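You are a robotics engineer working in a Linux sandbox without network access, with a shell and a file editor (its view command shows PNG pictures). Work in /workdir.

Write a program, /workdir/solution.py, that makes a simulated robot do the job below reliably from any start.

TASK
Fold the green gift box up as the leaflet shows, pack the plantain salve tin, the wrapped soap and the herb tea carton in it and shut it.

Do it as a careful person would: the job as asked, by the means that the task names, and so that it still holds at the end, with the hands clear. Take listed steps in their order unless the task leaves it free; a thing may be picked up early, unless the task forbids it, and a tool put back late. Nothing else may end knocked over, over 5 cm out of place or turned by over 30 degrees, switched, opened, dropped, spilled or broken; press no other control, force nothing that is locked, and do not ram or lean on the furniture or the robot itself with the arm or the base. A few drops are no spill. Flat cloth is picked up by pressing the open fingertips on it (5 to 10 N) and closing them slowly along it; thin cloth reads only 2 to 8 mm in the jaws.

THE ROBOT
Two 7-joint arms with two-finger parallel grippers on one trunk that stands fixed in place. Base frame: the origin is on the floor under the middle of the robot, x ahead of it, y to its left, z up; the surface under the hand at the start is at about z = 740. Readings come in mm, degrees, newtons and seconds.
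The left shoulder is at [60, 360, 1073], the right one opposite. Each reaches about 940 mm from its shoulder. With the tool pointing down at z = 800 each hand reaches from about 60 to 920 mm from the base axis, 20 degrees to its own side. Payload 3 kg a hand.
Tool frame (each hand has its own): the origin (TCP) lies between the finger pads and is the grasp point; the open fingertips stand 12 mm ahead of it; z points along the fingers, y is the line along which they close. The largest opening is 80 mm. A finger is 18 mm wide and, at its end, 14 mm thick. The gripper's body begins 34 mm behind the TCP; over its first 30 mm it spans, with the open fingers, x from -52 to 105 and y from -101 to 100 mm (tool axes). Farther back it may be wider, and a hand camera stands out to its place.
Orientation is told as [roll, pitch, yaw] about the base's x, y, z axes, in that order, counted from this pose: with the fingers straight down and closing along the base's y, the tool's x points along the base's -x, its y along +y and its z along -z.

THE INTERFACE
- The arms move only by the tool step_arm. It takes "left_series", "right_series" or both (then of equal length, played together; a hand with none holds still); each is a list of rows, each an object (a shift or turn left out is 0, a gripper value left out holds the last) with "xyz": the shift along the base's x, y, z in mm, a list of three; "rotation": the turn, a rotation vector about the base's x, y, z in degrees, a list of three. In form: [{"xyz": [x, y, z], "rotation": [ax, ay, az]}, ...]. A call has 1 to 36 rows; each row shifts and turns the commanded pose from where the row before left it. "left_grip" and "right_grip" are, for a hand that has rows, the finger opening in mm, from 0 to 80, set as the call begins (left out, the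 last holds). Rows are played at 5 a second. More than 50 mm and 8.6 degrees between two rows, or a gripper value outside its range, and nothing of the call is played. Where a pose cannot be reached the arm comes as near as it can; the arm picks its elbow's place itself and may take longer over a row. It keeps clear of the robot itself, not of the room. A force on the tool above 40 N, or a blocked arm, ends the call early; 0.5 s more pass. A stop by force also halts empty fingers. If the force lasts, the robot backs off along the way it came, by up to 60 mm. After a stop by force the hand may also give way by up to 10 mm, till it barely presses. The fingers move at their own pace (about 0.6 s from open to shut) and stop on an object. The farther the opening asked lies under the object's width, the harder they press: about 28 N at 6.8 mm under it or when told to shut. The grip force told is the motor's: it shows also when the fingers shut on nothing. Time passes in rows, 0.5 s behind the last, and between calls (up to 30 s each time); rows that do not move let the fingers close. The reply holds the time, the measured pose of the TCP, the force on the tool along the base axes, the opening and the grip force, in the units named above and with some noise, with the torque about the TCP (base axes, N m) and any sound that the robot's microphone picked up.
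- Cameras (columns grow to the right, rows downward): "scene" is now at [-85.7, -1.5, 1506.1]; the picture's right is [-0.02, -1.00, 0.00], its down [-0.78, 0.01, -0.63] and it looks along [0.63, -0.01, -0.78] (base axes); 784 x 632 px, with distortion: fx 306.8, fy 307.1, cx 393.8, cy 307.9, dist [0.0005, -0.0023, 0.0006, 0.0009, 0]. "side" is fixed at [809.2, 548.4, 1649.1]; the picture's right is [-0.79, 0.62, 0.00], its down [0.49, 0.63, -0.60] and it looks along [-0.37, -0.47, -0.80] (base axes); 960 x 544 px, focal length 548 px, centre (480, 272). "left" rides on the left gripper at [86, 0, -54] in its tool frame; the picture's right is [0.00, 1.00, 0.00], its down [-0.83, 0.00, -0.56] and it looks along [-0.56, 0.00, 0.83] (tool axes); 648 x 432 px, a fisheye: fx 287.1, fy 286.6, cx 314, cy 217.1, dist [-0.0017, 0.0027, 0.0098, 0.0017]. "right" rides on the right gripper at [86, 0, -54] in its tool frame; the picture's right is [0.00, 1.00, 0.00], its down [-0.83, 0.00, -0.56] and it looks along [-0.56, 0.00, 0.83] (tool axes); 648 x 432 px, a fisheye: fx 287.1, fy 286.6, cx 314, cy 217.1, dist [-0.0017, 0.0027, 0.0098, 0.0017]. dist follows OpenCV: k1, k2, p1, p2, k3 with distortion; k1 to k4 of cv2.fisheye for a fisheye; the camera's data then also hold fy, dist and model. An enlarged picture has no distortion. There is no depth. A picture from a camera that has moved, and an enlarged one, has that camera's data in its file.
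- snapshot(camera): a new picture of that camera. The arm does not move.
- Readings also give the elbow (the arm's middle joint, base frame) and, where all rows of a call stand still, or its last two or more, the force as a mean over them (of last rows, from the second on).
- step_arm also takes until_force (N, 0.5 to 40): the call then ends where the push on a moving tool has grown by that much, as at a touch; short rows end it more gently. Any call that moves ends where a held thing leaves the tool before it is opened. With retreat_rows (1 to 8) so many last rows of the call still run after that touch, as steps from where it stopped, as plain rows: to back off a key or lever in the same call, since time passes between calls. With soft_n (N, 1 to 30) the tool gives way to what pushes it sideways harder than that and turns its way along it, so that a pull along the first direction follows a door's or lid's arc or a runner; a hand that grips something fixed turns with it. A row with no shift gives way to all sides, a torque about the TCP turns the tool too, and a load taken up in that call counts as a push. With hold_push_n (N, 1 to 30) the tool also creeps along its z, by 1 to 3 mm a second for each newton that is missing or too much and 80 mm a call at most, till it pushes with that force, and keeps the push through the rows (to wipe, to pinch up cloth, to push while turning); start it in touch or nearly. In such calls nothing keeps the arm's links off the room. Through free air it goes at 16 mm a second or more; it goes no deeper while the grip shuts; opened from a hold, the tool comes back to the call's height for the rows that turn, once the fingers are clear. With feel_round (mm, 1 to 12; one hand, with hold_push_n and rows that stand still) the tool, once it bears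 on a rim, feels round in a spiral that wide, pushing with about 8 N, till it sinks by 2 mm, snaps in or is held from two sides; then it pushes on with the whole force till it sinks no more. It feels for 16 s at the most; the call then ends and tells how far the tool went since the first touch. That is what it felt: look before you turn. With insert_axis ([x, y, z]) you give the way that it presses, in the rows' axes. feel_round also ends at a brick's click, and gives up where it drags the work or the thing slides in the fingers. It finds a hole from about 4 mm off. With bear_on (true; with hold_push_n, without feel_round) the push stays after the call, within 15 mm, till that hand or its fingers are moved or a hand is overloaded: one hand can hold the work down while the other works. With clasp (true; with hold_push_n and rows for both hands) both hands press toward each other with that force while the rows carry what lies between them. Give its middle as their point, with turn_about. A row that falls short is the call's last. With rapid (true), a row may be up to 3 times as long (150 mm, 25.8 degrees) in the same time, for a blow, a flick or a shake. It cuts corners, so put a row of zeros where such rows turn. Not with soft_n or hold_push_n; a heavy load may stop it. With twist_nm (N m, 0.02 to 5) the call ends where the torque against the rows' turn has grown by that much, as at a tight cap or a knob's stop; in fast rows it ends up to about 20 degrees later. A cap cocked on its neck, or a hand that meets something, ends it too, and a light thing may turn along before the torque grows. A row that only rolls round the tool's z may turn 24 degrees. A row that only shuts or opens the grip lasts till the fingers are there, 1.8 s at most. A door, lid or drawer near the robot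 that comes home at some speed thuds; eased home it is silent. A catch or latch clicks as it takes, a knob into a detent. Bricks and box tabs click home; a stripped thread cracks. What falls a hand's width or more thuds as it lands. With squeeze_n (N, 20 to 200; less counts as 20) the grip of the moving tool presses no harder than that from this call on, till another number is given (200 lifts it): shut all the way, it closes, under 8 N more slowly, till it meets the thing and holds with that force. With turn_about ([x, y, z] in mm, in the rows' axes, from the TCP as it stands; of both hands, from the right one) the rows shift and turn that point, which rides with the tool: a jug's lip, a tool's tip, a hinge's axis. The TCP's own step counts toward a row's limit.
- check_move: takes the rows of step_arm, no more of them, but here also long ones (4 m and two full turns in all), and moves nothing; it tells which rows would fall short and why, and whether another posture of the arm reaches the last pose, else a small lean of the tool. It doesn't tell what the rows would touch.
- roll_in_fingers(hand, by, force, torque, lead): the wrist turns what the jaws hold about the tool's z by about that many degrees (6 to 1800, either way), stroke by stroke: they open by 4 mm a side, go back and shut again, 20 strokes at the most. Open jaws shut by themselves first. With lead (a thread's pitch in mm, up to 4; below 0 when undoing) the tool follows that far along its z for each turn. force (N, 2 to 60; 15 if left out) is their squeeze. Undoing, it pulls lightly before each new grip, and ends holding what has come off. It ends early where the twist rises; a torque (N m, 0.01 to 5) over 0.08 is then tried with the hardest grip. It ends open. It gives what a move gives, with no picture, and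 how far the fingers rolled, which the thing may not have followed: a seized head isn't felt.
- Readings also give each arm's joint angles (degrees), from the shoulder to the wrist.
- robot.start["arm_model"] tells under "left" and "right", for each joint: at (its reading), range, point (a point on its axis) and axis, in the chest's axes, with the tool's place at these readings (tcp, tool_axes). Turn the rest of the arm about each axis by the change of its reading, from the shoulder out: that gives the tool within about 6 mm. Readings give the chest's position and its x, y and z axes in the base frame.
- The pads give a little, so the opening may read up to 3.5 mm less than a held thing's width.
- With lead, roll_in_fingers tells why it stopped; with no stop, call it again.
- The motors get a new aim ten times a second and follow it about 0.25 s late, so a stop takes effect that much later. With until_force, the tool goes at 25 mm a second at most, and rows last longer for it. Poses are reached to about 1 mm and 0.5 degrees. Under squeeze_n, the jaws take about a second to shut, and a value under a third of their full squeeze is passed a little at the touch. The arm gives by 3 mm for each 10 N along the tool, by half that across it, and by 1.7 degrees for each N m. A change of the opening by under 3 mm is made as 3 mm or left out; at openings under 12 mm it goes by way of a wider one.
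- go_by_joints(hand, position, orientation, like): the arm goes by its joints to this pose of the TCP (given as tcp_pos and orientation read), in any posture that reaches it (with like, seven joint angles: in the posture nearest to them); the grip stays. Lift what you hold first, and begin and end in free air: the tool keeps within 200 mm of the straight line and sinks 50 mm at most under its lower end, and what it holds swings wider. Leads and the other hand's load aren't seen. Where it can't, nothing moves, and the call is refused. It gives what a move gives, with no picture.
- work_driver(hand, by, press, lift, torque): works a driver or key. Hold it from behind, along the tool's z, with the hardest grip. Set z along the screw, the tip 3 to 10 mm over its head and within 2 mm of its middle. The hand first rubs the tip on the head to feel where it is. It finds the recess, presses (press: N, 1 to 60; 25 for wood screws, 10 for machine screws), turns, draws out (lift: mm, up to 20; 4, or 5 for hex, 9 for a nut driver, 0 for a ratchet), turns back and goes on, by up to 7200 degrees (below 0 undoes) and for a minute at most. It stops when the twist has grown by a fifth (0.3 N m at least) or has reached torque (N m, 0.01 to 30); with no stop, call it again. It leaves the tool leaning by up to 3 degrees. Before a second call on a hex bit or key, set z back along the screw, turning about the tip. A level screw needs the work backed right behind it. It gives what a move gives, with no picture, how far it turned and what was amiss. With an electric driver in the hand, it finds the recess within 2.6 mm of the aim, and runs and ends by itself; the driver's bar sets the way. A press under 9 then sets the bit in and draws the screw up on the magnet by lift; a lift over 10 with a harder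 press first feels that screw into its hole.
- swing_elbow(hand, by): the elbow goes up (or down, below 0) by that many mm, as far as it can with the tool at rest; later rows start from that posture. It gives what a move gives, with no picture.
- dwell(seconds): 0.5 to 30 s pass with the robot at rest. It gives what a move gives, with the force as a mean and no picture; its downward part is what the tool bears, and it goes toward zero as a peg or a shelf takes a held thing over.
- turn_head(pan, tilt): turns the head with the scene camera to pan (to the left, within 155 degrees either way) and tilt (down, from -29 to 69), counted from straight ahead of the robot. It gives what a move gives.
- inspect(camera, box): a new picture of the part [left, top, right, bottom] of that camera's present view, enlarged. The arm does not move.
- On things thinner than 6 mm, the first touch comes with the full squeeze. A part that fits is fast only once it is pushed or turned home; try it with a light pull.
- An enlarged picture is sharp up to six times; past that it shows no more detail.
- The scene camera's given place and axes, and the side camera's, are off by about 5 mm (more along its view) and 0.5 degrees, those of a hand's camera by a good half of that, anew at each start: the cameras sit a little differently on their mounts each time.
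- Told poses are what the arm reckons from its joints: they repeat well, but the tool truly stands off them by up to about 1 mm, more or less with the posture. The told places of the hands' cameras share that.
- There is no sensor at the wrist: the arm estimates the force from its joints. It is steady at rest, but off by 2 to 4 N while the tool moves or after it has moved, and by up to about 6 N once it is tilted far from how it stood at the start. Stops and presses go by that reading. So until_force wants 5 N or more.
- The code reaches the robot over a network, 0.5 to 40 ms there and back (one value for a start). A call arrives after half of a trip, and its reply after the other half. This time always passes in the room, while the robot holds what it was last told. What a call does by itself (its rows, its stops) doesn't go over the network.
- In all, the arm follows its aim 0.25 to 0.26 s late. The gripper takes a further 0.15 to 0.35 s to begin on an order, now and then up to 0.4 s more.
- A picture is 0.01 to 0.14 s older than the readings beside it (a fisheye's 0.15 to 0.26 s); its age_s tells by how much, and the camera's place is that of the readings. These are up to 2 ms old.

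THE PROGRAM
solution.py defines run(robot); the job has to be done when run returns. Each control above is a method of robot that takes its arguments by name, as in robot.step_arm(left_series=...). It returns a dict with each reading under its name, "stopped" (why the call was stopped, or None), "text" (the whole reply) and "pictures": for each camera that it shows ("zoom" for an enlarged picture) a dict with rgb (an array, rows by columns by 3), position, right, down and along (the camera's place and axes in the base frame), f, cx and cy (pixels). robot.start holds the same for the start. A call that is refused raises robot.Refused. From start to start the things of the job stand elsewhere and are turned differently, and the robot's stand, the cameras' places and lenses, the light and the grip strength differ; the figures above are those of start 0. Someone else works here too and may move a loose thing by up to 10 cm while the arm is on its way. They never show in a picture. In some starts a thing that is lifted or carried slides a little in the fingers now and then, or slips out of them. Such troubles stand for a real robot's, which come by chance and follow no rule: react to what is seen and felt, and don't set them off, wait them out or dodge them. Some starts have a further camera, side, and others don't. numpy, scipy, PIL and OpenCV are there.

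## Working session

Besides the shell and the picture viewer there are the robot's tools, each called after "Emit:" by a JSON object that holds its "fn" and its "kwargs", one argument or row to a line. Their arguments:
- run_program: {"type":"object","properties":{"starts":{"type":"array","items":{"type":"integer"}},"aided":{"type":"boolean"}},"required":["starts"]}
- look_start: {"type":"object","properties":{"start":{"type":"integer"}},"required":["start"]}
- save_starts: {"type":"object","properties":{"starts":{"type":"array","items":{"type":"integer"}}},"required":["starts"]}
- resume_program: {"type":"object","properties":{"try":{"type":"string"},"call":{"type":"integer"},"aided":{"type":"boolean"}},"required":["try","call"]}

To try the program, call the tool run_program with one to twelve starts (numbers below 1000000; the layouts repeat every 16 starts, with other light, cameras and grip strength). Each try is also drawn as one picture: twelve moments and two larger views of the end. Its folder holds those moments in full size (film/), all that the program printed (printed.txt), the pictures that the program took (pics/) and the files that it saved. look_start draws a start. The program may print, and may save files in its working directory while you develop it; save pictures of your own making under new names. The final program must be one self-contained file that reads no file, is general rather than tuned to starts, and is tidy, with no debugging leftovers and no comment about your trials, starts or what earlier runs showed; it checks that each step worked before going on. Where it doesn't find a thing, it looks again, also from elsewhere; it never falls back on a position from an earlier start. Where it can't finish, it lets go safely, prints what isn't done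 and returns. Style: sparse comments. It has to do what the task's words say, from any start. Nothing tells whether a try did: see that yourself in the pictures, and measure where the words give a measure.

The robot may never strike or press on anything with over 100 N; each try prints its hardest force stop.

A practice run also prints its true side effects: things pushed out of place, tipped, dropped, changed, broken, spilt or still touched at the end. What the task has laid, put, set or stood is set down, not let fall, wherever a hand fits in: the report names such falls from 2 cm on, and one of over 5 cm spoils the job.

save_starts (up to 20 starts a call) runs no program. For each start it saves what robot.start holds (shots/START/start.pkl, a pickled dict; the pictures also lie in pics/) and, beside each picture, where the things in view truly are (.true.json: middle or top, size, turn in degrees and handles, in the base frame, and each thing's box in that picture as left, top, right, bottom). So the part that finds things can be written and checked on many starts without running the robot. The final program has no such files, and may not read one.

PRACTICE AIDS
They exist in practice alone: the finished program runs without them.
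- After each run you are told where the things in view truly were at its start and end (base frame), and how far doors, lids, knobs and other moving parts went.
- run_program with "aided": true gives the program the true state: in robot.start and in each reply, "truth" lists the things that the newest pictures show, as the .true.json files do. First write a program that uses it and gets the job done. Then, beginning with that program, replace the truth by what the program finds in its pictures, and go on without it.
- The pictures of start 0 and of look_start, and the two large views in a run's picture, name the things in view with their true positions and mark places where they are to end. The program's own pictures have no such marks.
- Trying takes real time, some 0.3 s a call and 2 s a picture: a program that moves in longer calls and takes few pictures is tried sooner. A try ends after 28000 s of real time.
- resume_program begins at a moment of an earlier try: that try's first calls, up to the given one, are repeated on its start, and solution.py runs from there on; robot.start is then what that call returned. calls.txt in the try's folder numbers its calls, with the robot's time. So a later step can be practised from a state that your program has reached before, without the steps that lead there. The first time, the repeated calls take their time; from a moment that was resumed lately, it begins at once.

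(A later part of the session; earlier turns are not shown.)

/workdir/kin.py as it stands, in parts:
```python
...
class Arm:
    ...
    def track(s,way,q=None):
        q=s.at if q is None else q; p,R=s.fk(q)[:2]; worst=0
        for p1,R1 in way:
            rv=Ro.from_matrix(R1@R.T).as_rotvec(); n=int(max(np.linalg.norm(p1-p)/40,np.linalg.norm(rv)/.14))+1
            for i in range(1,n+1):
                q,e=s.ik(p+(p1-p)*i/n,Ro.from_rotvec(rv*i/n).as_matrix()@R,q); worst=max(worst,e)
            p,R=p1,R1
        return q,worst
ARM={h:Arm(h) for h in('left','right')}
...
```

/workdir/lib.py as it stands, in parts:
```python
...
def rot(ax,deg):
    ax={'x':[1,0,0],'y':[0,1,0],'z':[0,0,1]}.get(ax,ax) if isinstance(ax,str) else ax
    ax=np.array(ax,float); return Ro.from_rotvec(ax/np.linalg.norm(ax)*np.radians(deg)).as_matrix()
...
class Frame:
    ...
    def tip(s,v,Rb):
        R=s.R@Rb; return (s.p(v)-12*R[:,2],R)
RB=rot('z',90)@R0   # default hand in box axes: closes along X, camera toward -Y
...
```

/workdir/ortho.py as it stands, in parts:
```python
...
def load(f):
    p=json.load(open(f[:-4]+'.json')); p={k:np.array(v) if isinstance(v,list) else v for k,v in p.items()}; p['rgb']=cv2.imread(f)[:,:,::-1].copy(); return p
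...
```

View /workdir/v/leaf.png

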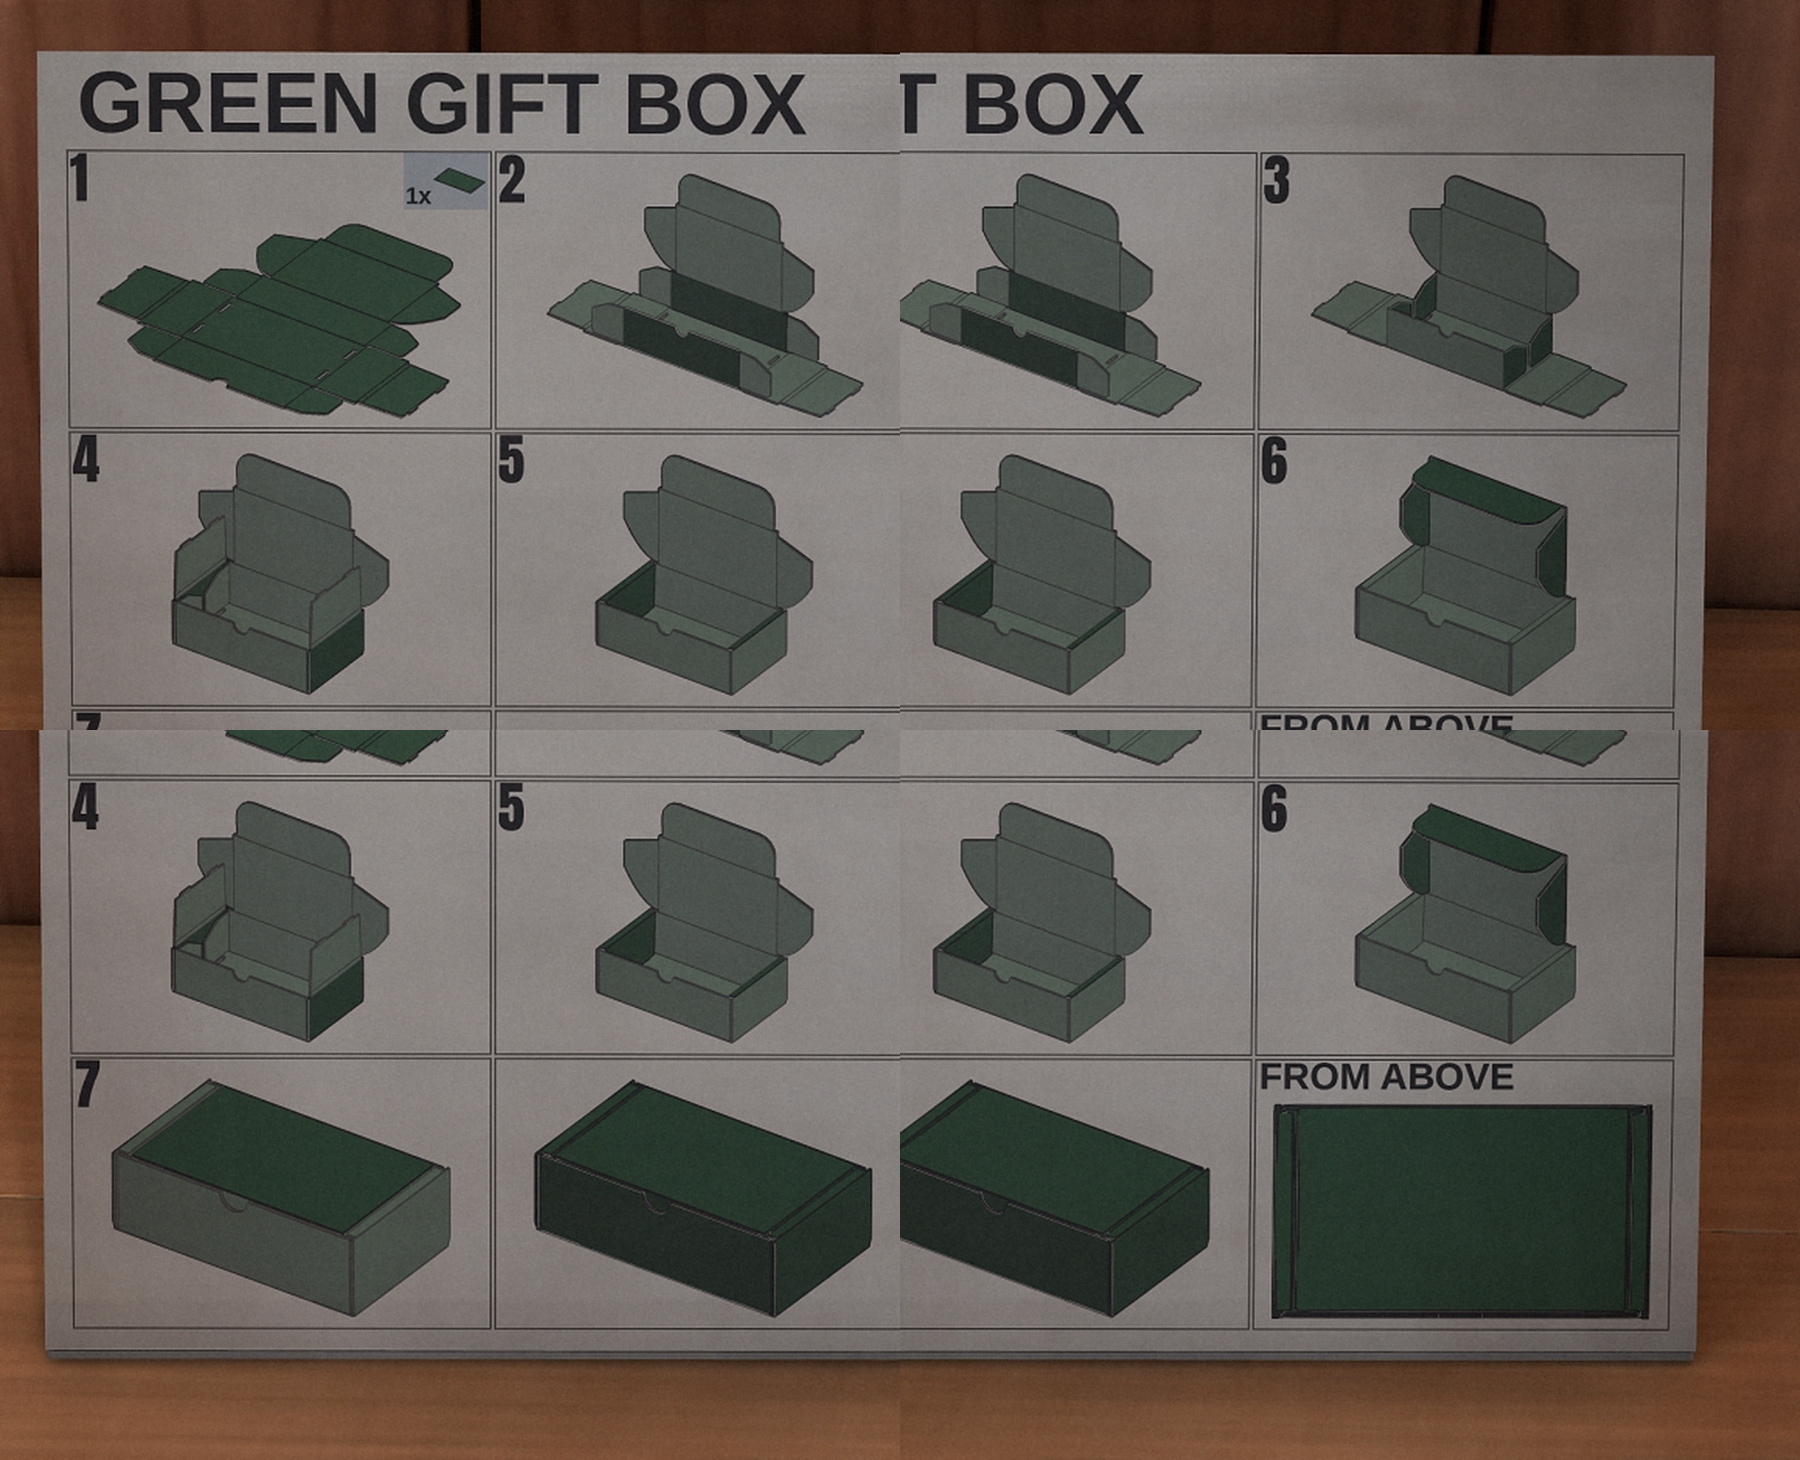

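View /workdir/v/o.png

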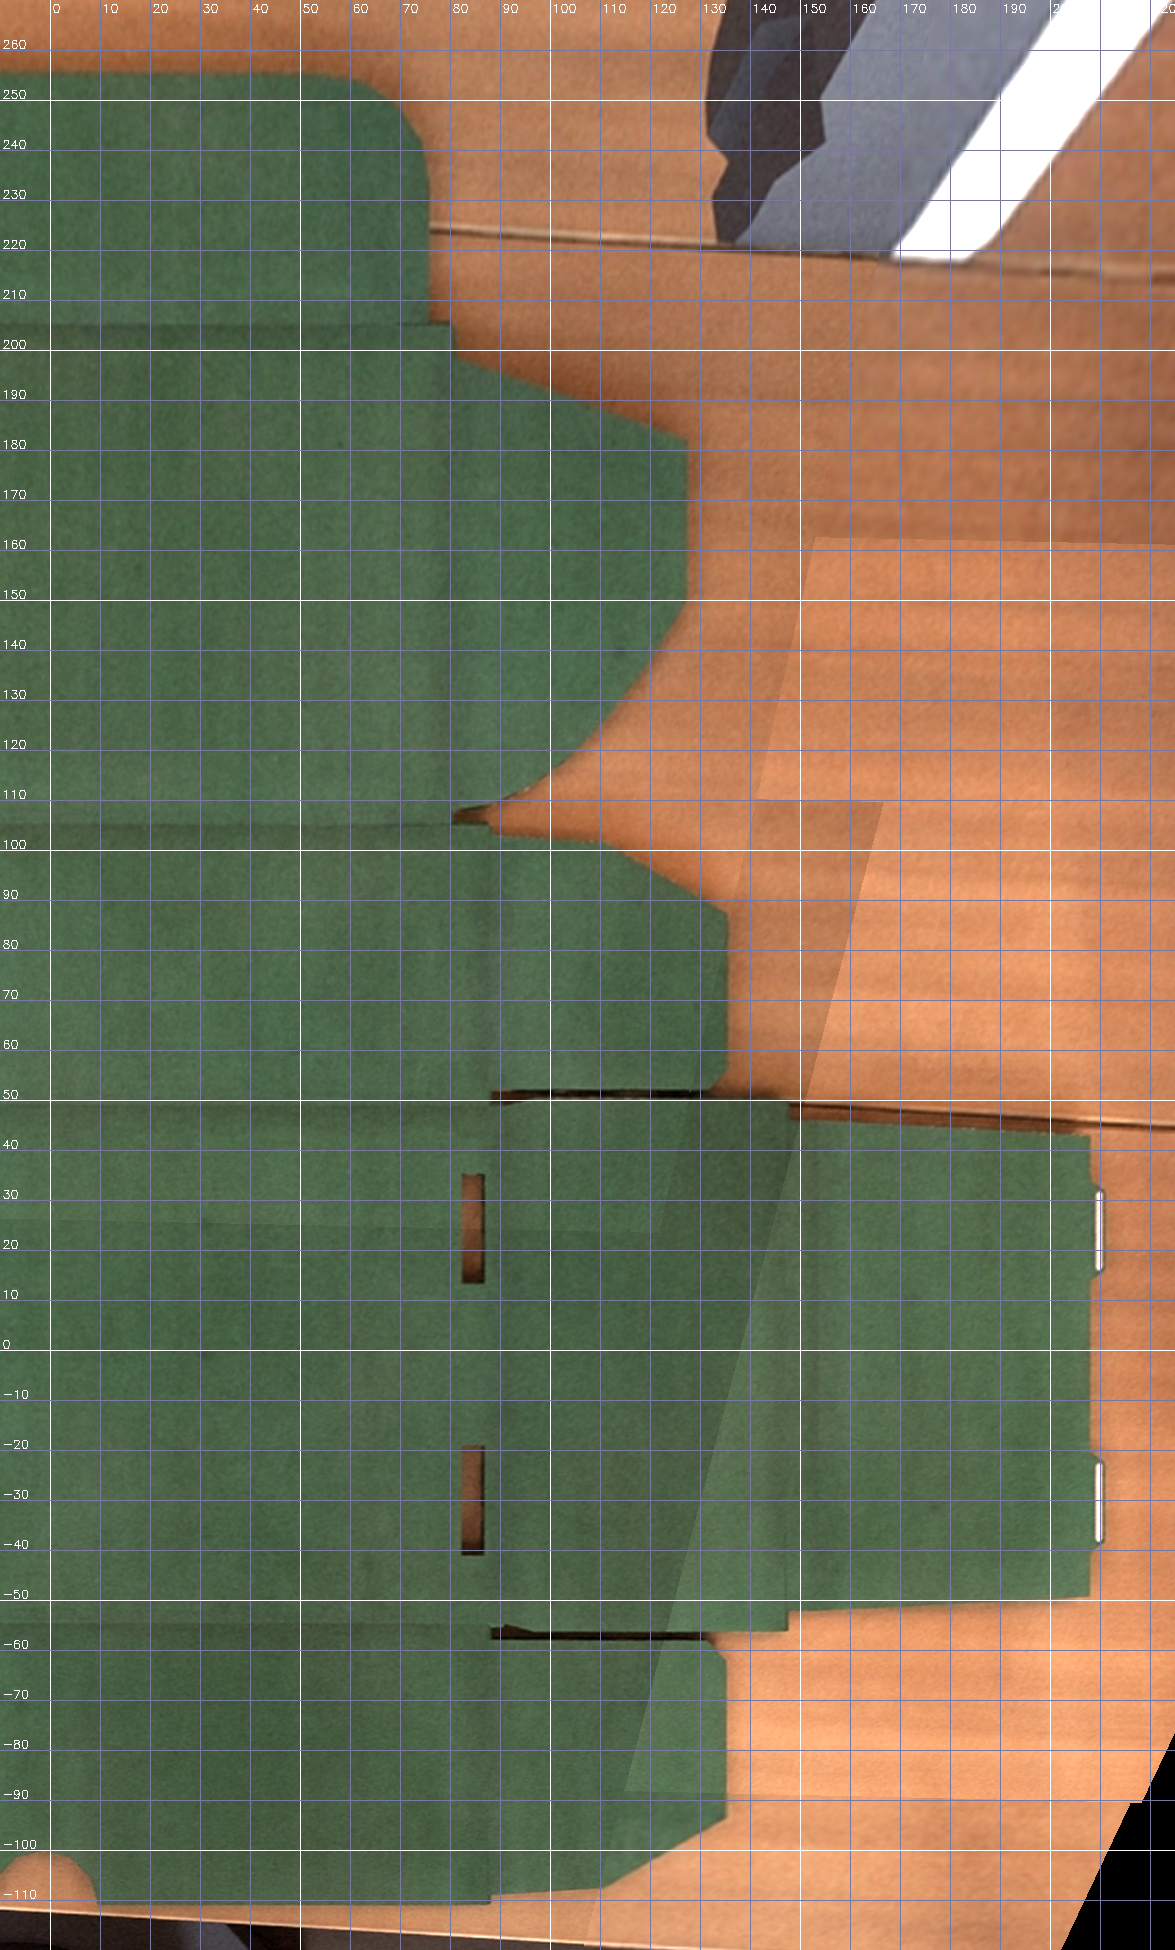

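```bash
cd /workdir && cat runs/016_start15/printed.txt | head -40; cat > t1.py <<'E'
from kin import *
print(ARM['right'].lim, ARM['right'].P, ARM['right'].A, ARM['right'].tcp)
for cx in (400,490,600):
  for yaw in (-105,-90,-75):
    F=Frame(cx,0,yaw)
    for th,P in ((55,(110,170,20)),(55,(70,0,20)),(55,(120,-70,20)),(80,(50,45,105))):
        R=rot('y',th)@rot('z',-90)@RB
        q,e=ARM['right'].track([F.tip((200,0,200),rot('y',th/2)@rot('z',-45)@RB),F.tip((200,0,150),R),F.tip(P,R)])
        print(cx,yaw,th,P,q,round(e,1))
E
python3 t1.py
```

```text
0 75.9 [ 3.4 -0.8 -2.6] 1
130 131.8 [-2.5 -1.  -0.4] 7
free 75.9 [ 2.6 -1.7 -2.8] 12
130 130.9 [-3.7 -1.5 -1.9] 19
free 75.9 [ 4.5 -0.8 -2.9] 24
130 131.2 [-2.3 -1.2 -0.4] 43
free 75.9 [ 2.8 -0.8 -2.1] 48
130 131.6 [-3.4 -1.1  0.5] 91
free 75.9 [ 4.   0.  -2.6] 97
130 130.5 [-1.9 -1.1 -0.7] 183
free 75.9 [ 2.8 -0.6 -2.4] 190
145 143.9 [-10.9  -3.   10. ] 198
free 80.6 [ 3.4  0.3 -2.6] 205
145 146.5 [-8.5 -3.3  6.1] 255
free 87.5 [ 3.6 -1.1 -4.4] 262
later 87.5 [ 3.8 -1.2 -4.4] 299
90.5 91.8 [ 0.7 -0.5 -4.1] 302
93.5 95.0 [ 1.4 -0.5 -4. ] 305
97.5 99.0 [ 1.2 -0.7 -3.4] 308
102.5 104.2 [ 1.7 -1.  -3.6] 311
112.5 114.0 [ 0.6 -0.3 -2.1] 314
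[[-164.  164.]
 [ -99.   99.]
 [-164.  164.]
 [   6.  174.]
 [-164.  164.]
 [ -33.  179.]
 [-209.  119.]] [[  60.  -360.  1073. ]
 [  60.  -360.  1073. ]
 [ 151.5 -342.8 1375. ]
 [ 227.5 -321.9 1350.7]
 [ 573.6 -225.2 1192.2]
 [ 573.6 -225.2 1192.2]
 [ 658.3 -200.9 1085.2]] [[ 0.   0.   1. ]
 [-0.2  1.   0. ]
 [ 0.3  0.1  1. ]
 [-0.3  1.   0. ]
 [ 0.8  0.2 -0.6]
 [-0.3  1.   0. ]
 [ 0.   0.  -1. ]] [ 658.4 -200.9  985.2]
400 -105 55 (110, 170, 20) [ -3.4  32.9  15.6 131.6 101.9  41.7  17.5] 14.5
400 -105 55 (70, 0, 20) [  5.2  26.3  23.3 148.5 131.9  42.8  -1.8] 14.5
400 -105 55 (120, -70, 20) [  4.8  21.7  23.9 161.5 137.8  50.   -9.1] 14.5
400 -105 80 (50, 45, 105) [ -2.1  22.9  20.1 149.9 120.1  69.1   3.4] 27.5
400 -90 55 (110, 170, 20) [ 13.9  37.8  -0.1 119.6  87.2  52.8  27.9] 0.0
400 -90 55 (70, 0, 20) [ 20.   26.3   6.1 143.8 108.7  48.7  10.5] 0.0
400 -90 55 (120, -70, 20) [ 17.7  21.2   4.5 156.5 110.7  52.6   2. ] 0.0
400 -90 80 (50, 45, 105) [ 11.6  25.8   4.9 140.8 102.9  74.5  12.8] 0.0
400 -75 55 (110, 170, 20) [ 10.3  45.    6.6 106.1  68.1  56.   35.9] 0.0
400 -75 55 (70, 0, 20) [ 11.9  30.1  11.4 136.6  85.3  49.1  17.4] 0.0
400 -75 55 (120, -70, 20) [  7.9  24.6   8.4 148.2  84.6  51.8   9.4] 0.0
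400 -75 80 (50, 45, 105) [  5.3  31.7  11.  129.9  84.4  75.2  19.6] 0.0
490 -105 55 (110, 170, 20) [ 13.2  39.4  -3.  116.5  97.8  49.7  29.9] 0.0
490 -105 55 (70, 0, 20) [ 21.3  29.2   4.2 137.  121.3  45.2  13.1] 0.0
490 -105 55 (120, -70, 20) [ 20.9  23.3   4.4 150.7 127.1  49.9   4.5] 0.0
490 -105 80 (50, 45, 105) [ 12.   27.8   4.  136.4 116.8  70.7  13.4] 0.0
490 -90 55 (110, 170, 20) [  7.8  47.1   4.3 102.   76.3  52.6  38.7] 0.0
490 -90 55 (70, 0, 20) [ 11.3  32.7  10.3 130.7  96.4  45.6  19.9] 0.0
490 -90 55 (120, -70, 20) [  8.5  26.4   8.9 144.   99.3  48.9  11.1] 0.0
490 -90 80 (50, 45, 105) [  3.7  33.6  10.4 125.7  96.1  70.9  20.5] 0.0
490 -75 55 (110, 170, 20) [ 7.1 56.5  8.3 84.7 58.4 60.7 46.7] 0.0
490 -75 55 (70, 0, 20) [  6.4  37.3  13.  122.5  73.4  49.9  27.5] 0.0
490 -75 55 (120, -70, 20) [  2.   31.   10.7 134.7  74.   52.1  19.3] 0.0
490 -75 80 (50, 45, 105) [  0.2  40.5  14.3 113.6  77.6  74.7  28.4] 0.0
600 -105 55 (110, 170, 20) [ 5.2 51.6  4.2 93.7 82.8 46.6 44.4] 0.0
600 -105 55 (70, 0, 20) [ 10.1  38.3  11.5 119.4 105.7  38.7  24.3] 0.0
600 -105 55 (120, -70, 20) [  8.3  31.   11.7 134.3 113.2  42.4  14.1] 0.0
600 -105 80 (50, 45, 105) [  1.7  38.3  12.4 116.6 107.6  63.1  22. ] 0.0
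600 -90 55 (110, 170, 20) [ 4.1 63.   7.3 72.9 62.5 56.8 54.6] 0.0
600 -90 55 (70, 0, 20) [  4.5  42.7  14.  112.3  80.5  44.1  33.5] 0.0
600 -90 55 (120, -70, 20) [  0.5  35.   13.5 127.   85.2  46.1  23.6] 0.0
600 -90 80 (50, 45, 105) [ -2.5  45.6  16.  104.5  86.4  67.2  31.7] 0.0
600 -75 55 (110, 170, 20) [-2.  94.2 49.8 26.8  3.3 74.3 75.1] 3.1
600 -75 55 (70, 0, 20) [  3.4  48.4  13.3 101.4  60.7  54.2  40.1] 0.0
600 -75 55 (120, -70, 20) [ -1.7  40.8  12.  115.4  62.5  55.   31.4] 0.0
600 -75 80 (50, 45, 105) [-2.6 54.3 17.2 89.  69.1 76.  40.8] 0.0
```

```bash
cd /workdir && cat > t2.py <<'E'
import pickle,cv2,numpy as np
ims=[]
for s in range(16):
    p=pickle.load(open(f'shots/{s}/start.pkl','rb'))['pictures']['scene']
    S=3.2
    ys=np.arange(750,-750,-S); xs=np.arange(1100,200,-S)
    Y,X=np.meshgrid(ys,xs); P=np.stack([X,Y,X*0+740],-1)
    d=P-p['position']; z=d@p['along']; u=(p['cx']+p['f']*(d@p['right'])/z).astype('f4'); v=(p['cy']+p['f']*(d@p['down'])/z).astype('f4')
    o=cv2.remap(np.ascontiguousarray(p['rgb']),u,v,cv2.INTER_LINEAR)
    for x in range(200,1101,200):
        for y in range(-600,601,200): cv2.drawMarker(o,(int((750-y)/S),int((1100-x)/S)),(0,255,255) if (x,y)!=(600,0) else (255,0,0),0,6)
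    cv2.putText(o,str(s),(5,20),0,.7,(255,255,255),2); ims.append(o)
cv2.imwrite('v/a.png',np.vstack([np.hstack(ims[i:i+4]) for i in range(0,16,4)])[:,:,::-1])
E
python3 t2.py
```

```text
(no output)
```

View /workdir/v/a.png

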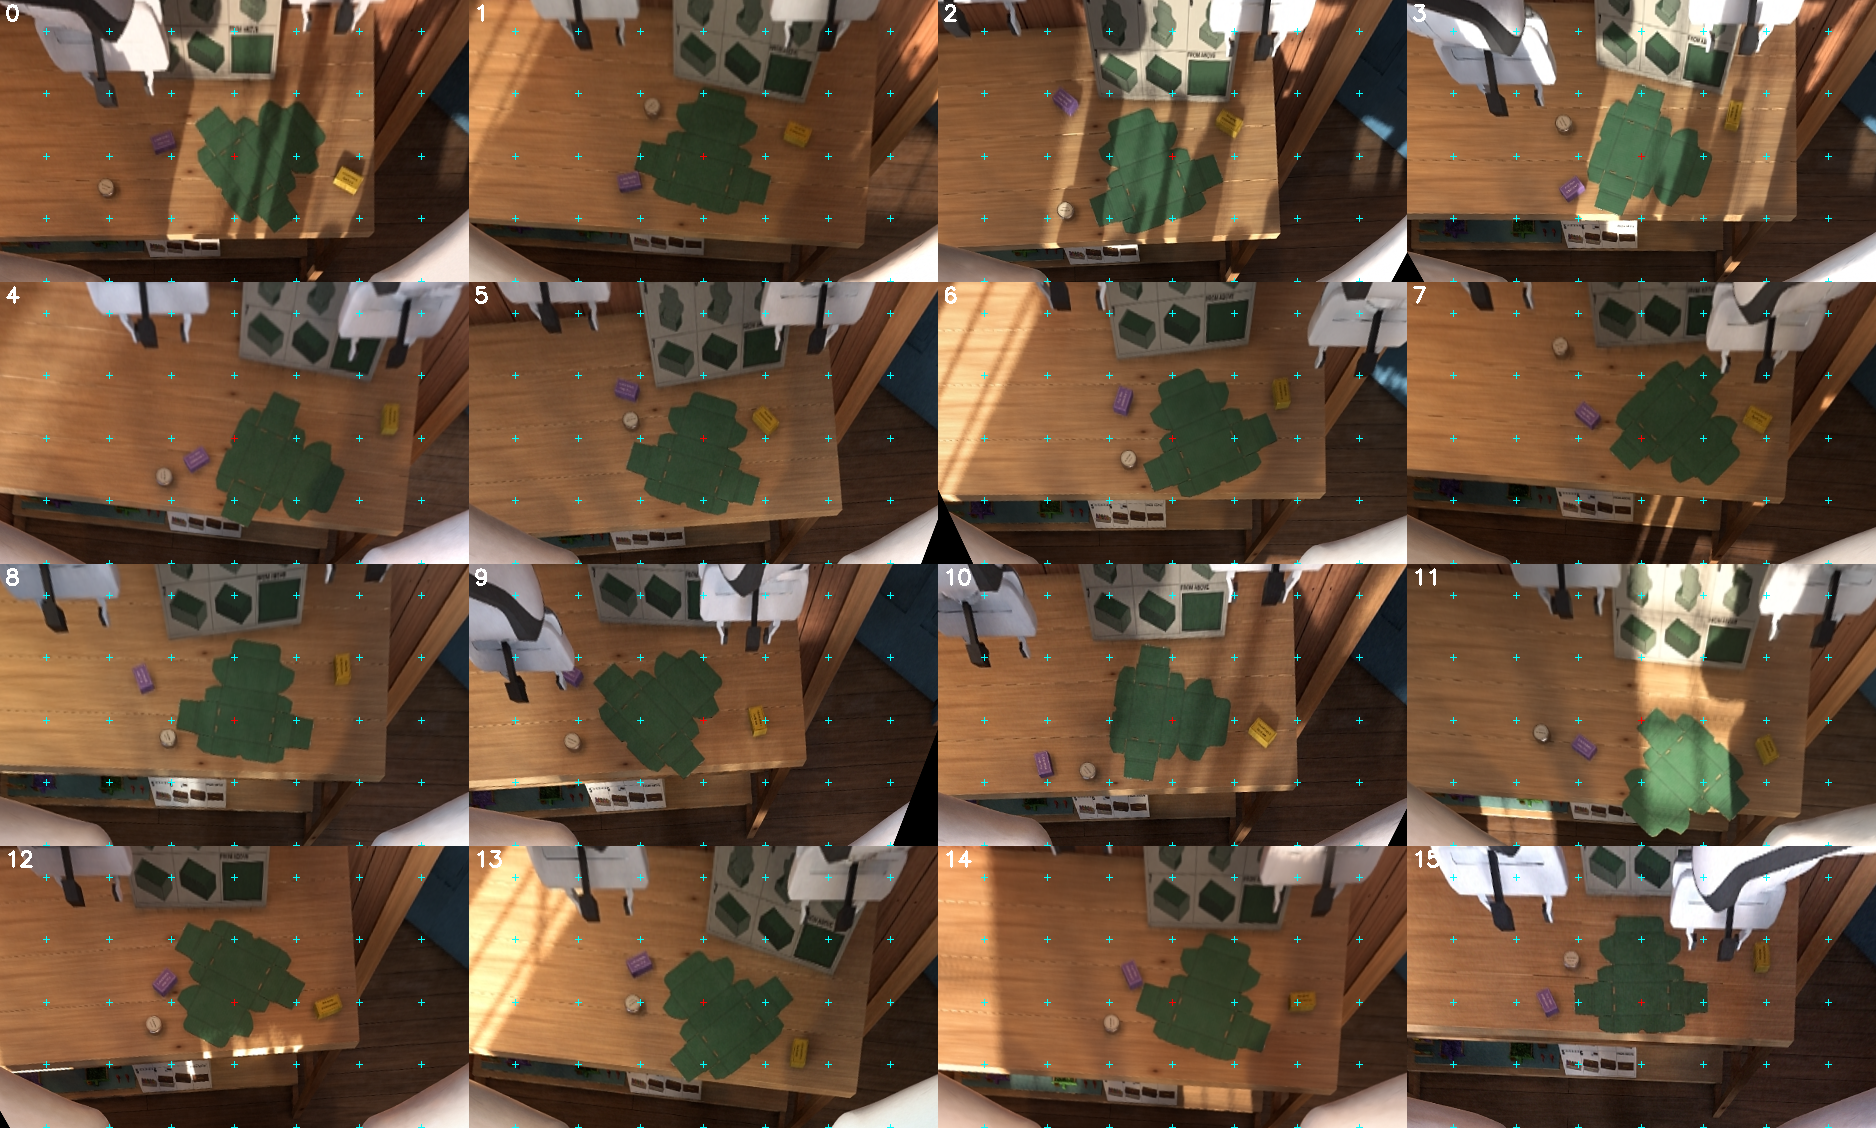

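```bash
cd /workdir && mkdir -p src && cat > src/a_model.py <<'E'
"""Folds a roll-end gift box from its flat blank, packs three things in it and shuts it.

Box axes: X along the front wall, Y toward the lid, Z up, origin on the table under the middle of the floor.
Lengths are in mm, angles in degrees.
"""
import cv2
import numpy as np
from scipy.optimize import least_squares
from scipy.spatial.transform import Rotation

TABLE_Z = 740.0
CARD = 3.0
AXES = {'x': (1, 0, 0), 'y': (0, 1, 0), 'z': (0, 0, 1)}
HAND = {-1: 'left', 1: 'right'}


def vec(*v):
    return np.array(v, float).ravel()


def unit(v):
    return v / np.linalg.norm(v, axis=-1, keepdims=True)


def sin(a):
    return np.sin(np.radians(a))


def cos(a):
    return np.cos(np.radians(a))


def wrap(a, period=360):
    return (a + period / 2) % period - period / 2


def rot(axis, a):
    x, y, z = AXES[axis] if isinstance(axis, str) else axis
    k = np.array([[0, -z, y], [z, 0, -x], [-y, x, 0]], float)
    return np.eye(3) + sin(a) * k + (1 - cos(a)) * k @ k


def mirrored(half):
    return half + [(-x, y) for x, y in half[::-1]]


def make_panels():
    """name: (parent, point on the crease, axis of the fold, outline in the flat blank)"""
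    notch = [(10.5 * cos(a), -108.6 + 10.5 * sin(a)) for a in (75, 45, 20, 0)]
    corner = [(55.5 + 22 * cos(a), 239 + 22 * sin(a)) for a in (0, 22.5, 45, 67.5, 90)]
    ear = [(90, 55.5), (133.5, 55.5), (138, 59.6), (138, 90.9), (113.2, 105.5), (90, 107)]
    inner = [(157.1, 49.4), (211, 46.4), (211, 37), (214, 35), (214, 19), (211, 17)]
    wing = [(82, 112), (92, 114), (102, 119), (112, 128), (122, 141), (130, 154.5), (130, 187), (82, 204)]
    panels = {
        'floor': (None, (0, 0), (0, 0), mirrored([(90, -52.4), (93.2, -52.4), (93.2, 52.4), (90, 52.4)])),
        'front': ('floor', (0, -52.4), (-1, 0), mirrored(notch + [(90, -108.6), (90, -52.4)])),
        'back': ('floor', (0, 52.4), (1, 0), mirrored([(90, 52.4), (90, 109.5), (82, 109.5)])),
        'lid': ('back', (0, 109.5), (1, 0), mirrored([(82, 109.5), (82, 211)])),
        'tuck': ('lid', (0, 211), (1, 0), mirrored([(77.5, 211)] + corner)),
    }
    for s in HAND:
        def side(points, t=1):
            return [(s * x, t * y) for x, y in points]
        panels['front ear', s] = ('front', (90 * s, 0), (0, -s), side(ear, -1))
        panels['back ear', s] = ('back', (90 * s, 0), (0, -s), side(ear))
        panels['wing', s] = ('lid', (82 * s, 0), (0, -s), side(wing))
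        panels['outer', s] = ('floor', (93.2 * s, 0), (0, -s),
                              side([(93.2, -53.5), (150.2, -53.5), (150.2, 53.5), (93.2, 53.5)]))
        panels['top', s] = (('outer', s), (150.2 * s, 0), (0, -s),
                            side([(150.2, -49.7), (157.1, -49.4), (157.1, 49.4), (150.2, 49.7)]))
        panels['inner', s] = (('top', s), (157.1 * s, 0), (0, -s), side(inner) + side(inner[::-1], -1))
    return panels


PANELS = make_panels()


class Box:
    """Where the box stands and how far each crease is folded."""

    def __init__(self, x, y, yaw, folds=None):
        self.x, self.y, self.yaw = x, y, yaw
        self.folds = dict(folds or dict.fromkeys(PANELS, 0.0))

    def but(self, folds):
        return Box(self.x, self.y, self.yaw, {**self.folds, **folds})

    @property
    def axes(self):
        return rot('z', self.yaw)

    def world(self, p):
        return np.asarray(p, float) @ self.axes.T + (self.x, self.y, TABLE_Z)

    def local(self, p):
        return (np.asarray(p, float) - (self.x, self.y, TABLE_Z)) @ self.axes

    def frames(self):
        """For each panel, the turn and shift from the flat blank to box axes."""
        out = {None: (np.eye(3), np.zeros(3))}
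        for name, (parent, point, axis, _) in PANELS.items():
            turn, shift = out[parent]
            fold, hinge = rot((*axis, 0), self.folds[name]), vec(*point, CARD / 2)
            out[name] = turn @ fold, shift + turn @ (hinge - fold @ hinge)
        return out

    def on(self, name, x, y, z=0.0):
        """A point of the flat blank, carried along by its panel, in box axes; z = 0 is the outer face."""
        turn, shift = self.frames()[name]
        return turn @ vec(x, y, z) + shift

E
cat > chk.py <<'E'
import sys; sys.path.insert(0,'/workdir/src')
from a_model import *
from scipy.spatial import cKDTree
np.set_printoptions(precision=1,suppress=True,linewidth=200)
R0=np.diag([-1.,1.,-1.]); RB=rot('z',90)@R0
def hboxes(g):
    h=g/2
    B={'body':((-18,18),(-101,101),(-100,-34)),'hub':((-31,31),(-45,45),(-100,-60)),'link':((-40,40),(-40,40),(-260,-105)),
       'cam':((76,113),(-21,21),(-85,-47)),'stalk':((31,80),(-8,8),(-105,-75)),'black':((-52,-29),(-21,21),(-82,-40))}
    for s in(-1,1):
        B['tip%d'%s]=((-9,9),tuple(sorted((s*h,s*(h+14.5)))),(-6,12))
        B['mid%d'%s]=((-9,9),tuple(sorted((s*h,s*(h+20)))),(-20,-12))
        B['root%d'%s]=((-10,10),tuple(sorted((s*h,s*(h+26.5)))),(-34,-24))
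    return B
def surf(b,d=4):
    ax=[np.linspace(lo,hi,int((hi-lo)/d)+2) for lo,hi in b]
    G=np.stack(np.meshgrid(*ax,indexing='ij'),-1); m=np.ones(G.shape[:3],bool); m[1:-1,1:-1,1:-1]=0
    return G[m]
def hpts(tip,R,g): return {k:(surf(b)-[0,0,12])@R.T+tip for k,b in hboxes(g).items()}
def pdist(P,poly):
    a=np.array(poly,float); b=np.roll(a,-1,0); d=b-a; r=P[:,None,:2]-a
    t=np.clip((r*d).sum(-1)/((d*d).sum(-1)+1e-9),0,1); e=np.linalg.norm(r-t[...,None]*d,axis=-1).min(1)
    c=((a[:,1]>P[:,None,1])!=(b[:,1]>P[:,None,1]))&(r[...,0]<d[:,0]*r[...,1]/(d[:,1]+1e-12))
    e[c.sum(1)%2==1]=0
    return np.hypot(e,np.maximum(0,abs(P[:,2]-1.5)-1.5))
def clear(tip,R,g,folds,lim=8,skip=('tip',)):
    fr=Box(0,0,0).but(folds).frames(); out={}
    for k,P in hpts(np.array(tip,float),R,g).items():
        if P[:,2].min()<lim: out[k,'table']=round(P[:,2].min())
        if k.startswith(skip): continue
        for n,(_,_,_,poly) in PANELS.items():
            T,t=fr[n]; d=pdist((P-t)@T,poly).min()
            if d<lim: out[k,n]=round(d)
    return ' '.join(f'{a}/{b if isinstance(b,str) else b[0]+str(b[1])}:{v}' for (a,b),v in out.items())
def hh(a,b):
    A=hpts(np.array(a[0],float),*a[1:]);B=hpts(np.array(b[0],float),*b[1:])
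    return min((round(cKDTree(P).query(Q)[0].min()),k,l) for k,P in A.items() for l,Q in B.items())
def side(s,lean): return rot('y',s*lean)@rot('z',-90*s)@RB
E
cat > t1.py <<'E'
from chk import *
print(side(1,60))
B=Box(0,0,0)
print('back wall by wing')
for lean in (55,65):
  R=side(1,lean)
  for a in (15,30,50,70,85,100,115,130,143):
    f={'front':85,'back':a,'lid':7,('wing',1):5}
    n=B.but(f).frames()['wing',1][0][:,2]
    # support point of closed tips against the panel
    C=np.array([[x,y,z] for x in(-8,8) for y in(-14.5,14.5) for z in(0,-18)])@R.T
    tip=B.but(f).on(('wing',1),105,165)-n*(C@n).max()
    print(lean,a,tip,clear(tip,R,0,f), hh((tip,R,0),((-30,-12,3),rot('x',8)@RB,80)) if a<90 else '')
print('holder',clear((-30,-12,3),rot('x',8)@RB,80,{'front':85,'back':85,'lid':7},15))
print('holder',clear((-30,-5,3),rot('x',0)@RB,80,{'front':90,'back':80,'lid':7},15))
print('holder flap',clear((-175,0,3),side(-1,45),60,{'front':85,'back':143,'lid':7},15))
print('holder flap',clear((-175,0,3),side(1,0),60,{'front':85,'back':143,'lid':7},15))
E
python3 t1.py
```

```text
[[-0.5  0.  -0.9]
 [ 0.   1.   0. ]
 [ 0.9  0.  -0.5]]
back wall by wing
55 15 [106.8 166.3  19. ] black/table:6 mid-1/wing1:0 root-1/wing1:2 mid1/wing1:0 root1/wing1:1 (92, 'body', 'body')
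55 30 [106.9 158.6  47. ] body/wing1:8 mid-1/wing1:0 root-1/wing1:1 mid1/wing1:3 root1/wing1:1 (89, 'body', 'body')
55 50 [106.8 135.9  81. ] mid-1/wing1:0 root-1/wing1:1 root1/wing1:7 (78, 'body', 'body')
55 70 [106.5 100.4 105.5] mid-1/wing1:0 root-1/wing1:2 (70, 'body', 'body')
55 85 [106.3  69.5 114.3] mid-1/wing1:0 root-1/wing1:5 (72, 'tip-1', 'body')
55 100 [106.4  40.4 115.1] mid-1/wing1:1 root-1/wing1:8 
55 115 [106.4  11.4 108.1] mid-1/wing1:4 
55 130 [106.3 -15.6  93.1] mid-1/wing1:7 
55 143 [106.1 -35.3  73.9]  
65 15 [106.6 165.5  20.9] black/table:-4 mid-1/wing1:0 root-1/wing1:5 mid1/wing1:1 root1/wing1:5 (96, 'body', 'body')
65 30 [106.7 157.5  48.4] mid-1/wing1:0 root-1/wing1:5 mid1/wing1:5 root1/wing1:6 (93, 'body', 'body')
65 50 [106.7 134.8  81.7] mid-1/wing1:0 root-1/wing1:5 (82, 'body', 'body')
65 70 [106.5  99.7 105.7] mid-1/wing1:0 root-1/wing1:5 (74, 'body', 'body')
65 85 [106.3  69.3 114.3] mid-1/wing1:0 root-1/wing1:6 (72, 'tip-1', 'body')
65 100 [106.4  40.7 115.2] mid-1/wing1:1 
65 115 [106.4  11.8 108.4] mid-1/wing1:3 
65 130 [106.3 -15.2  93.5] mid-1/wing1:5 
65 143 [106.2 -35.   74.5] mid-1/wing1:7 
holder hub/front:13 tip-1/table:2 tip1/table:2
holder black/back:13 black/lid:14 tip-1/table:3 tip1/table:3
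holder flap black/table:3 tip-1/table:-3 mid-1/table:14 mid-1/inner-1:11 tip1/table:-3 mid1/table:14 mid1/inner-1:11
holder flap black/wing-1:1 tip-1/table:3 tip1/table:3
```

```bash
cd /workdir && sed -n '/^def run/,$p' runs/015_start15/solution.py; cut -c1-220 runs/015_start15/printed.txt | head -50; python3 - <<'E'
import json
print(open('/workdir/shots/0/pics/000_left.json').read()[:900])
print([t['name'] for t in json.load(open('/workdir/shots/0/pics/000_side.true.json'))['things']])
E
```

```text
def run(robot):
    b=Bot(robot); b.truth=robot.start['truth']; F=frame(b)
    RL=rot('y',-38)@rot('z',90)@RB
    RP=rot('x',50)@RB
    def pad(y,z,R=RP):   # upper tip corner
        return F.tip(np.array([25,y,z])+R@[7.5,0,1.5],R)
    def st(n):
        peek(b,F.p(20,-50,20),90,'side',False); print(n,ang(b,'front wall'),boxp(b),b.force('right')); return ang(b,'front wall')
    RL=rot('x',-25)@rot('z',180)@RB
    b.move(left=[F.tip([-100,30,200],rot('z',-90)@RB),F.tip([10,5,100],RL)],right=[pad(-220,100)],lg=80,rg=0,say='l')
    b.move(left=[F.tip([10,5,15],RL)])
    b.move(left=[F.tip([10,5,1],RL)]*2,v=4)
    b.move(left=[F.tip([10,-45,1],RL)]*2,v=8,say='drag')
    b.move(left=[F.tip([10,-45,-9],RL)]*2,v=4,say='hold')
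    st('x'); F=frame(b)
    def arc(a):
        s,c=np.sin(np.radians(a)),np.cos(np.radians(a)); r=47
        return pad(-52.4-r*c-1.5*s,1.5+r*s-1.5*c)
    b.move(right=[pad(-140,-20),arc(-25)]); a0=-25
    for a,back in ((70,1),(90,1),(110,1),(125,1),(140,1)):
        b.move(right=[arc(x) for x in np.arange(a0,a+.1,5)]+[arc(a)]*3,v=6); a0=a; st(a)
        if a==110:
            b.call('dwell',seconds=20); st('later')
        if back:
            a0=max(-5,a-70); b.move(right=[arc(x) for x in np.arange(a,a0-.1,-5)]+[arc(a0)]*3,v=6); st('free')
        if a==90:
            b.call('dwell',seconds=20); st('later')
l t 6.4  left p[622.1 -19.6 851.6] err[0.9 0.2 0.7] o[  -0.1  -25.2 -179.2] F[-1.3  0.6  1.6] g79.9 right p[378.  -39.3 840.7] err[-0.6 -0.2 -0.3] o[  0.  -50.    1.1] F[ 2.5 -1.1 -3.2] g0.0
drag t 11.1  left p[576.2 -21.5 757.8] err[ 4.9 -0.8  5.9] o[   0.   -24.7 -178.9] F[ 3.4 -0.2 10.5] g79.9
hold t 12.4  left p[576.2 -21.6 757.5] err[ 4.9 -0.9 15.6] o[   0.   -24.6 -178.9] F[-5.3  5.1 32. ] g79.9
x 0.0 [([572.0, -12.0, 741.0], -89.0, 0)] [ 2.6 -1.2 -3.1]
70 70.1 [([572.0, -12.0, 741.0], -89.0, 0)] [-2.8 -1.2 -5.3]
free 34.3 [([572.0, -12.0, 741.0], -89.0, 0)] [ 2.1 -0.3 -2.6]
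90 89.9 [([572.0, -12.0, 741.0], -89.0, 0)] [-2.5 -0.9 -4. ]
free 45.3 [([572.0, -12.0, 741.0], -89.0, 0)] [ 3.4 -0.1 -1.8]
later 45.3 [([573.0, -12.0, 741.0], -89.0, 0)] [ 3.3 -0.2 -1.6]
110 109.4 [([573.0, -12.0, 741.0], -89.0, 0)] [-3.7 -0.8 -2.6]
later 109.5 [([573.0, -12.0, 741.0], -89.0, 0)] [-3.  -0.5 -2.6]
free 64.3 [([573.0, -12.0, 741.0], -89.0, 0)] [ 3.3 -0.8 -2. ]
125 124.3 [([573.0, -12.0, 741.0], -89.0, 0)] [-1.4 -0.6 -0.3]
free 68.8 [([573.0, -12.0, 741.0], -89.0, 0)] [ 3.7  0.2 -2.1]
140 139.0 [([573.0, -12.0, 741.0], -89.0, 0)] [-5.9 -0.6  6.3]
free 75.9 [([573.0, -12.0, 741.0], -89.0, 0)] [ 3.4 -0.8 -2.6]
{"position": [382.1, 215.0, 1092.9], "right": [-0.0003, 1.0, 0.0004], "down": [0.8274, -0.0, 0.5616], "along": [0.5616, 0.0006, -0.8274], "f": 287.1, "cx": 314.0, "cy": 217.1, "fy": 286.6, "dist": [-0.0017, 0.0027, 0.0098, 0.0017], "model": "fisheye", "age_s": 0.224}
['green gift box', 'plantain salve tin', 'green gift box inside', 'wrapped soap', 'herb tea carton', 'green gift box tuck flap', 'green gift box lid', 'green gift box right lid wing', 'green gift box left lid wing', 'green gift box back wall', 'green gift box right back ear', 'green gift box left back ear', 'green gift box right outer wall', 'green gift box left front ear', 'green gift box left outer wall', 'green gift box right wall top']
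```

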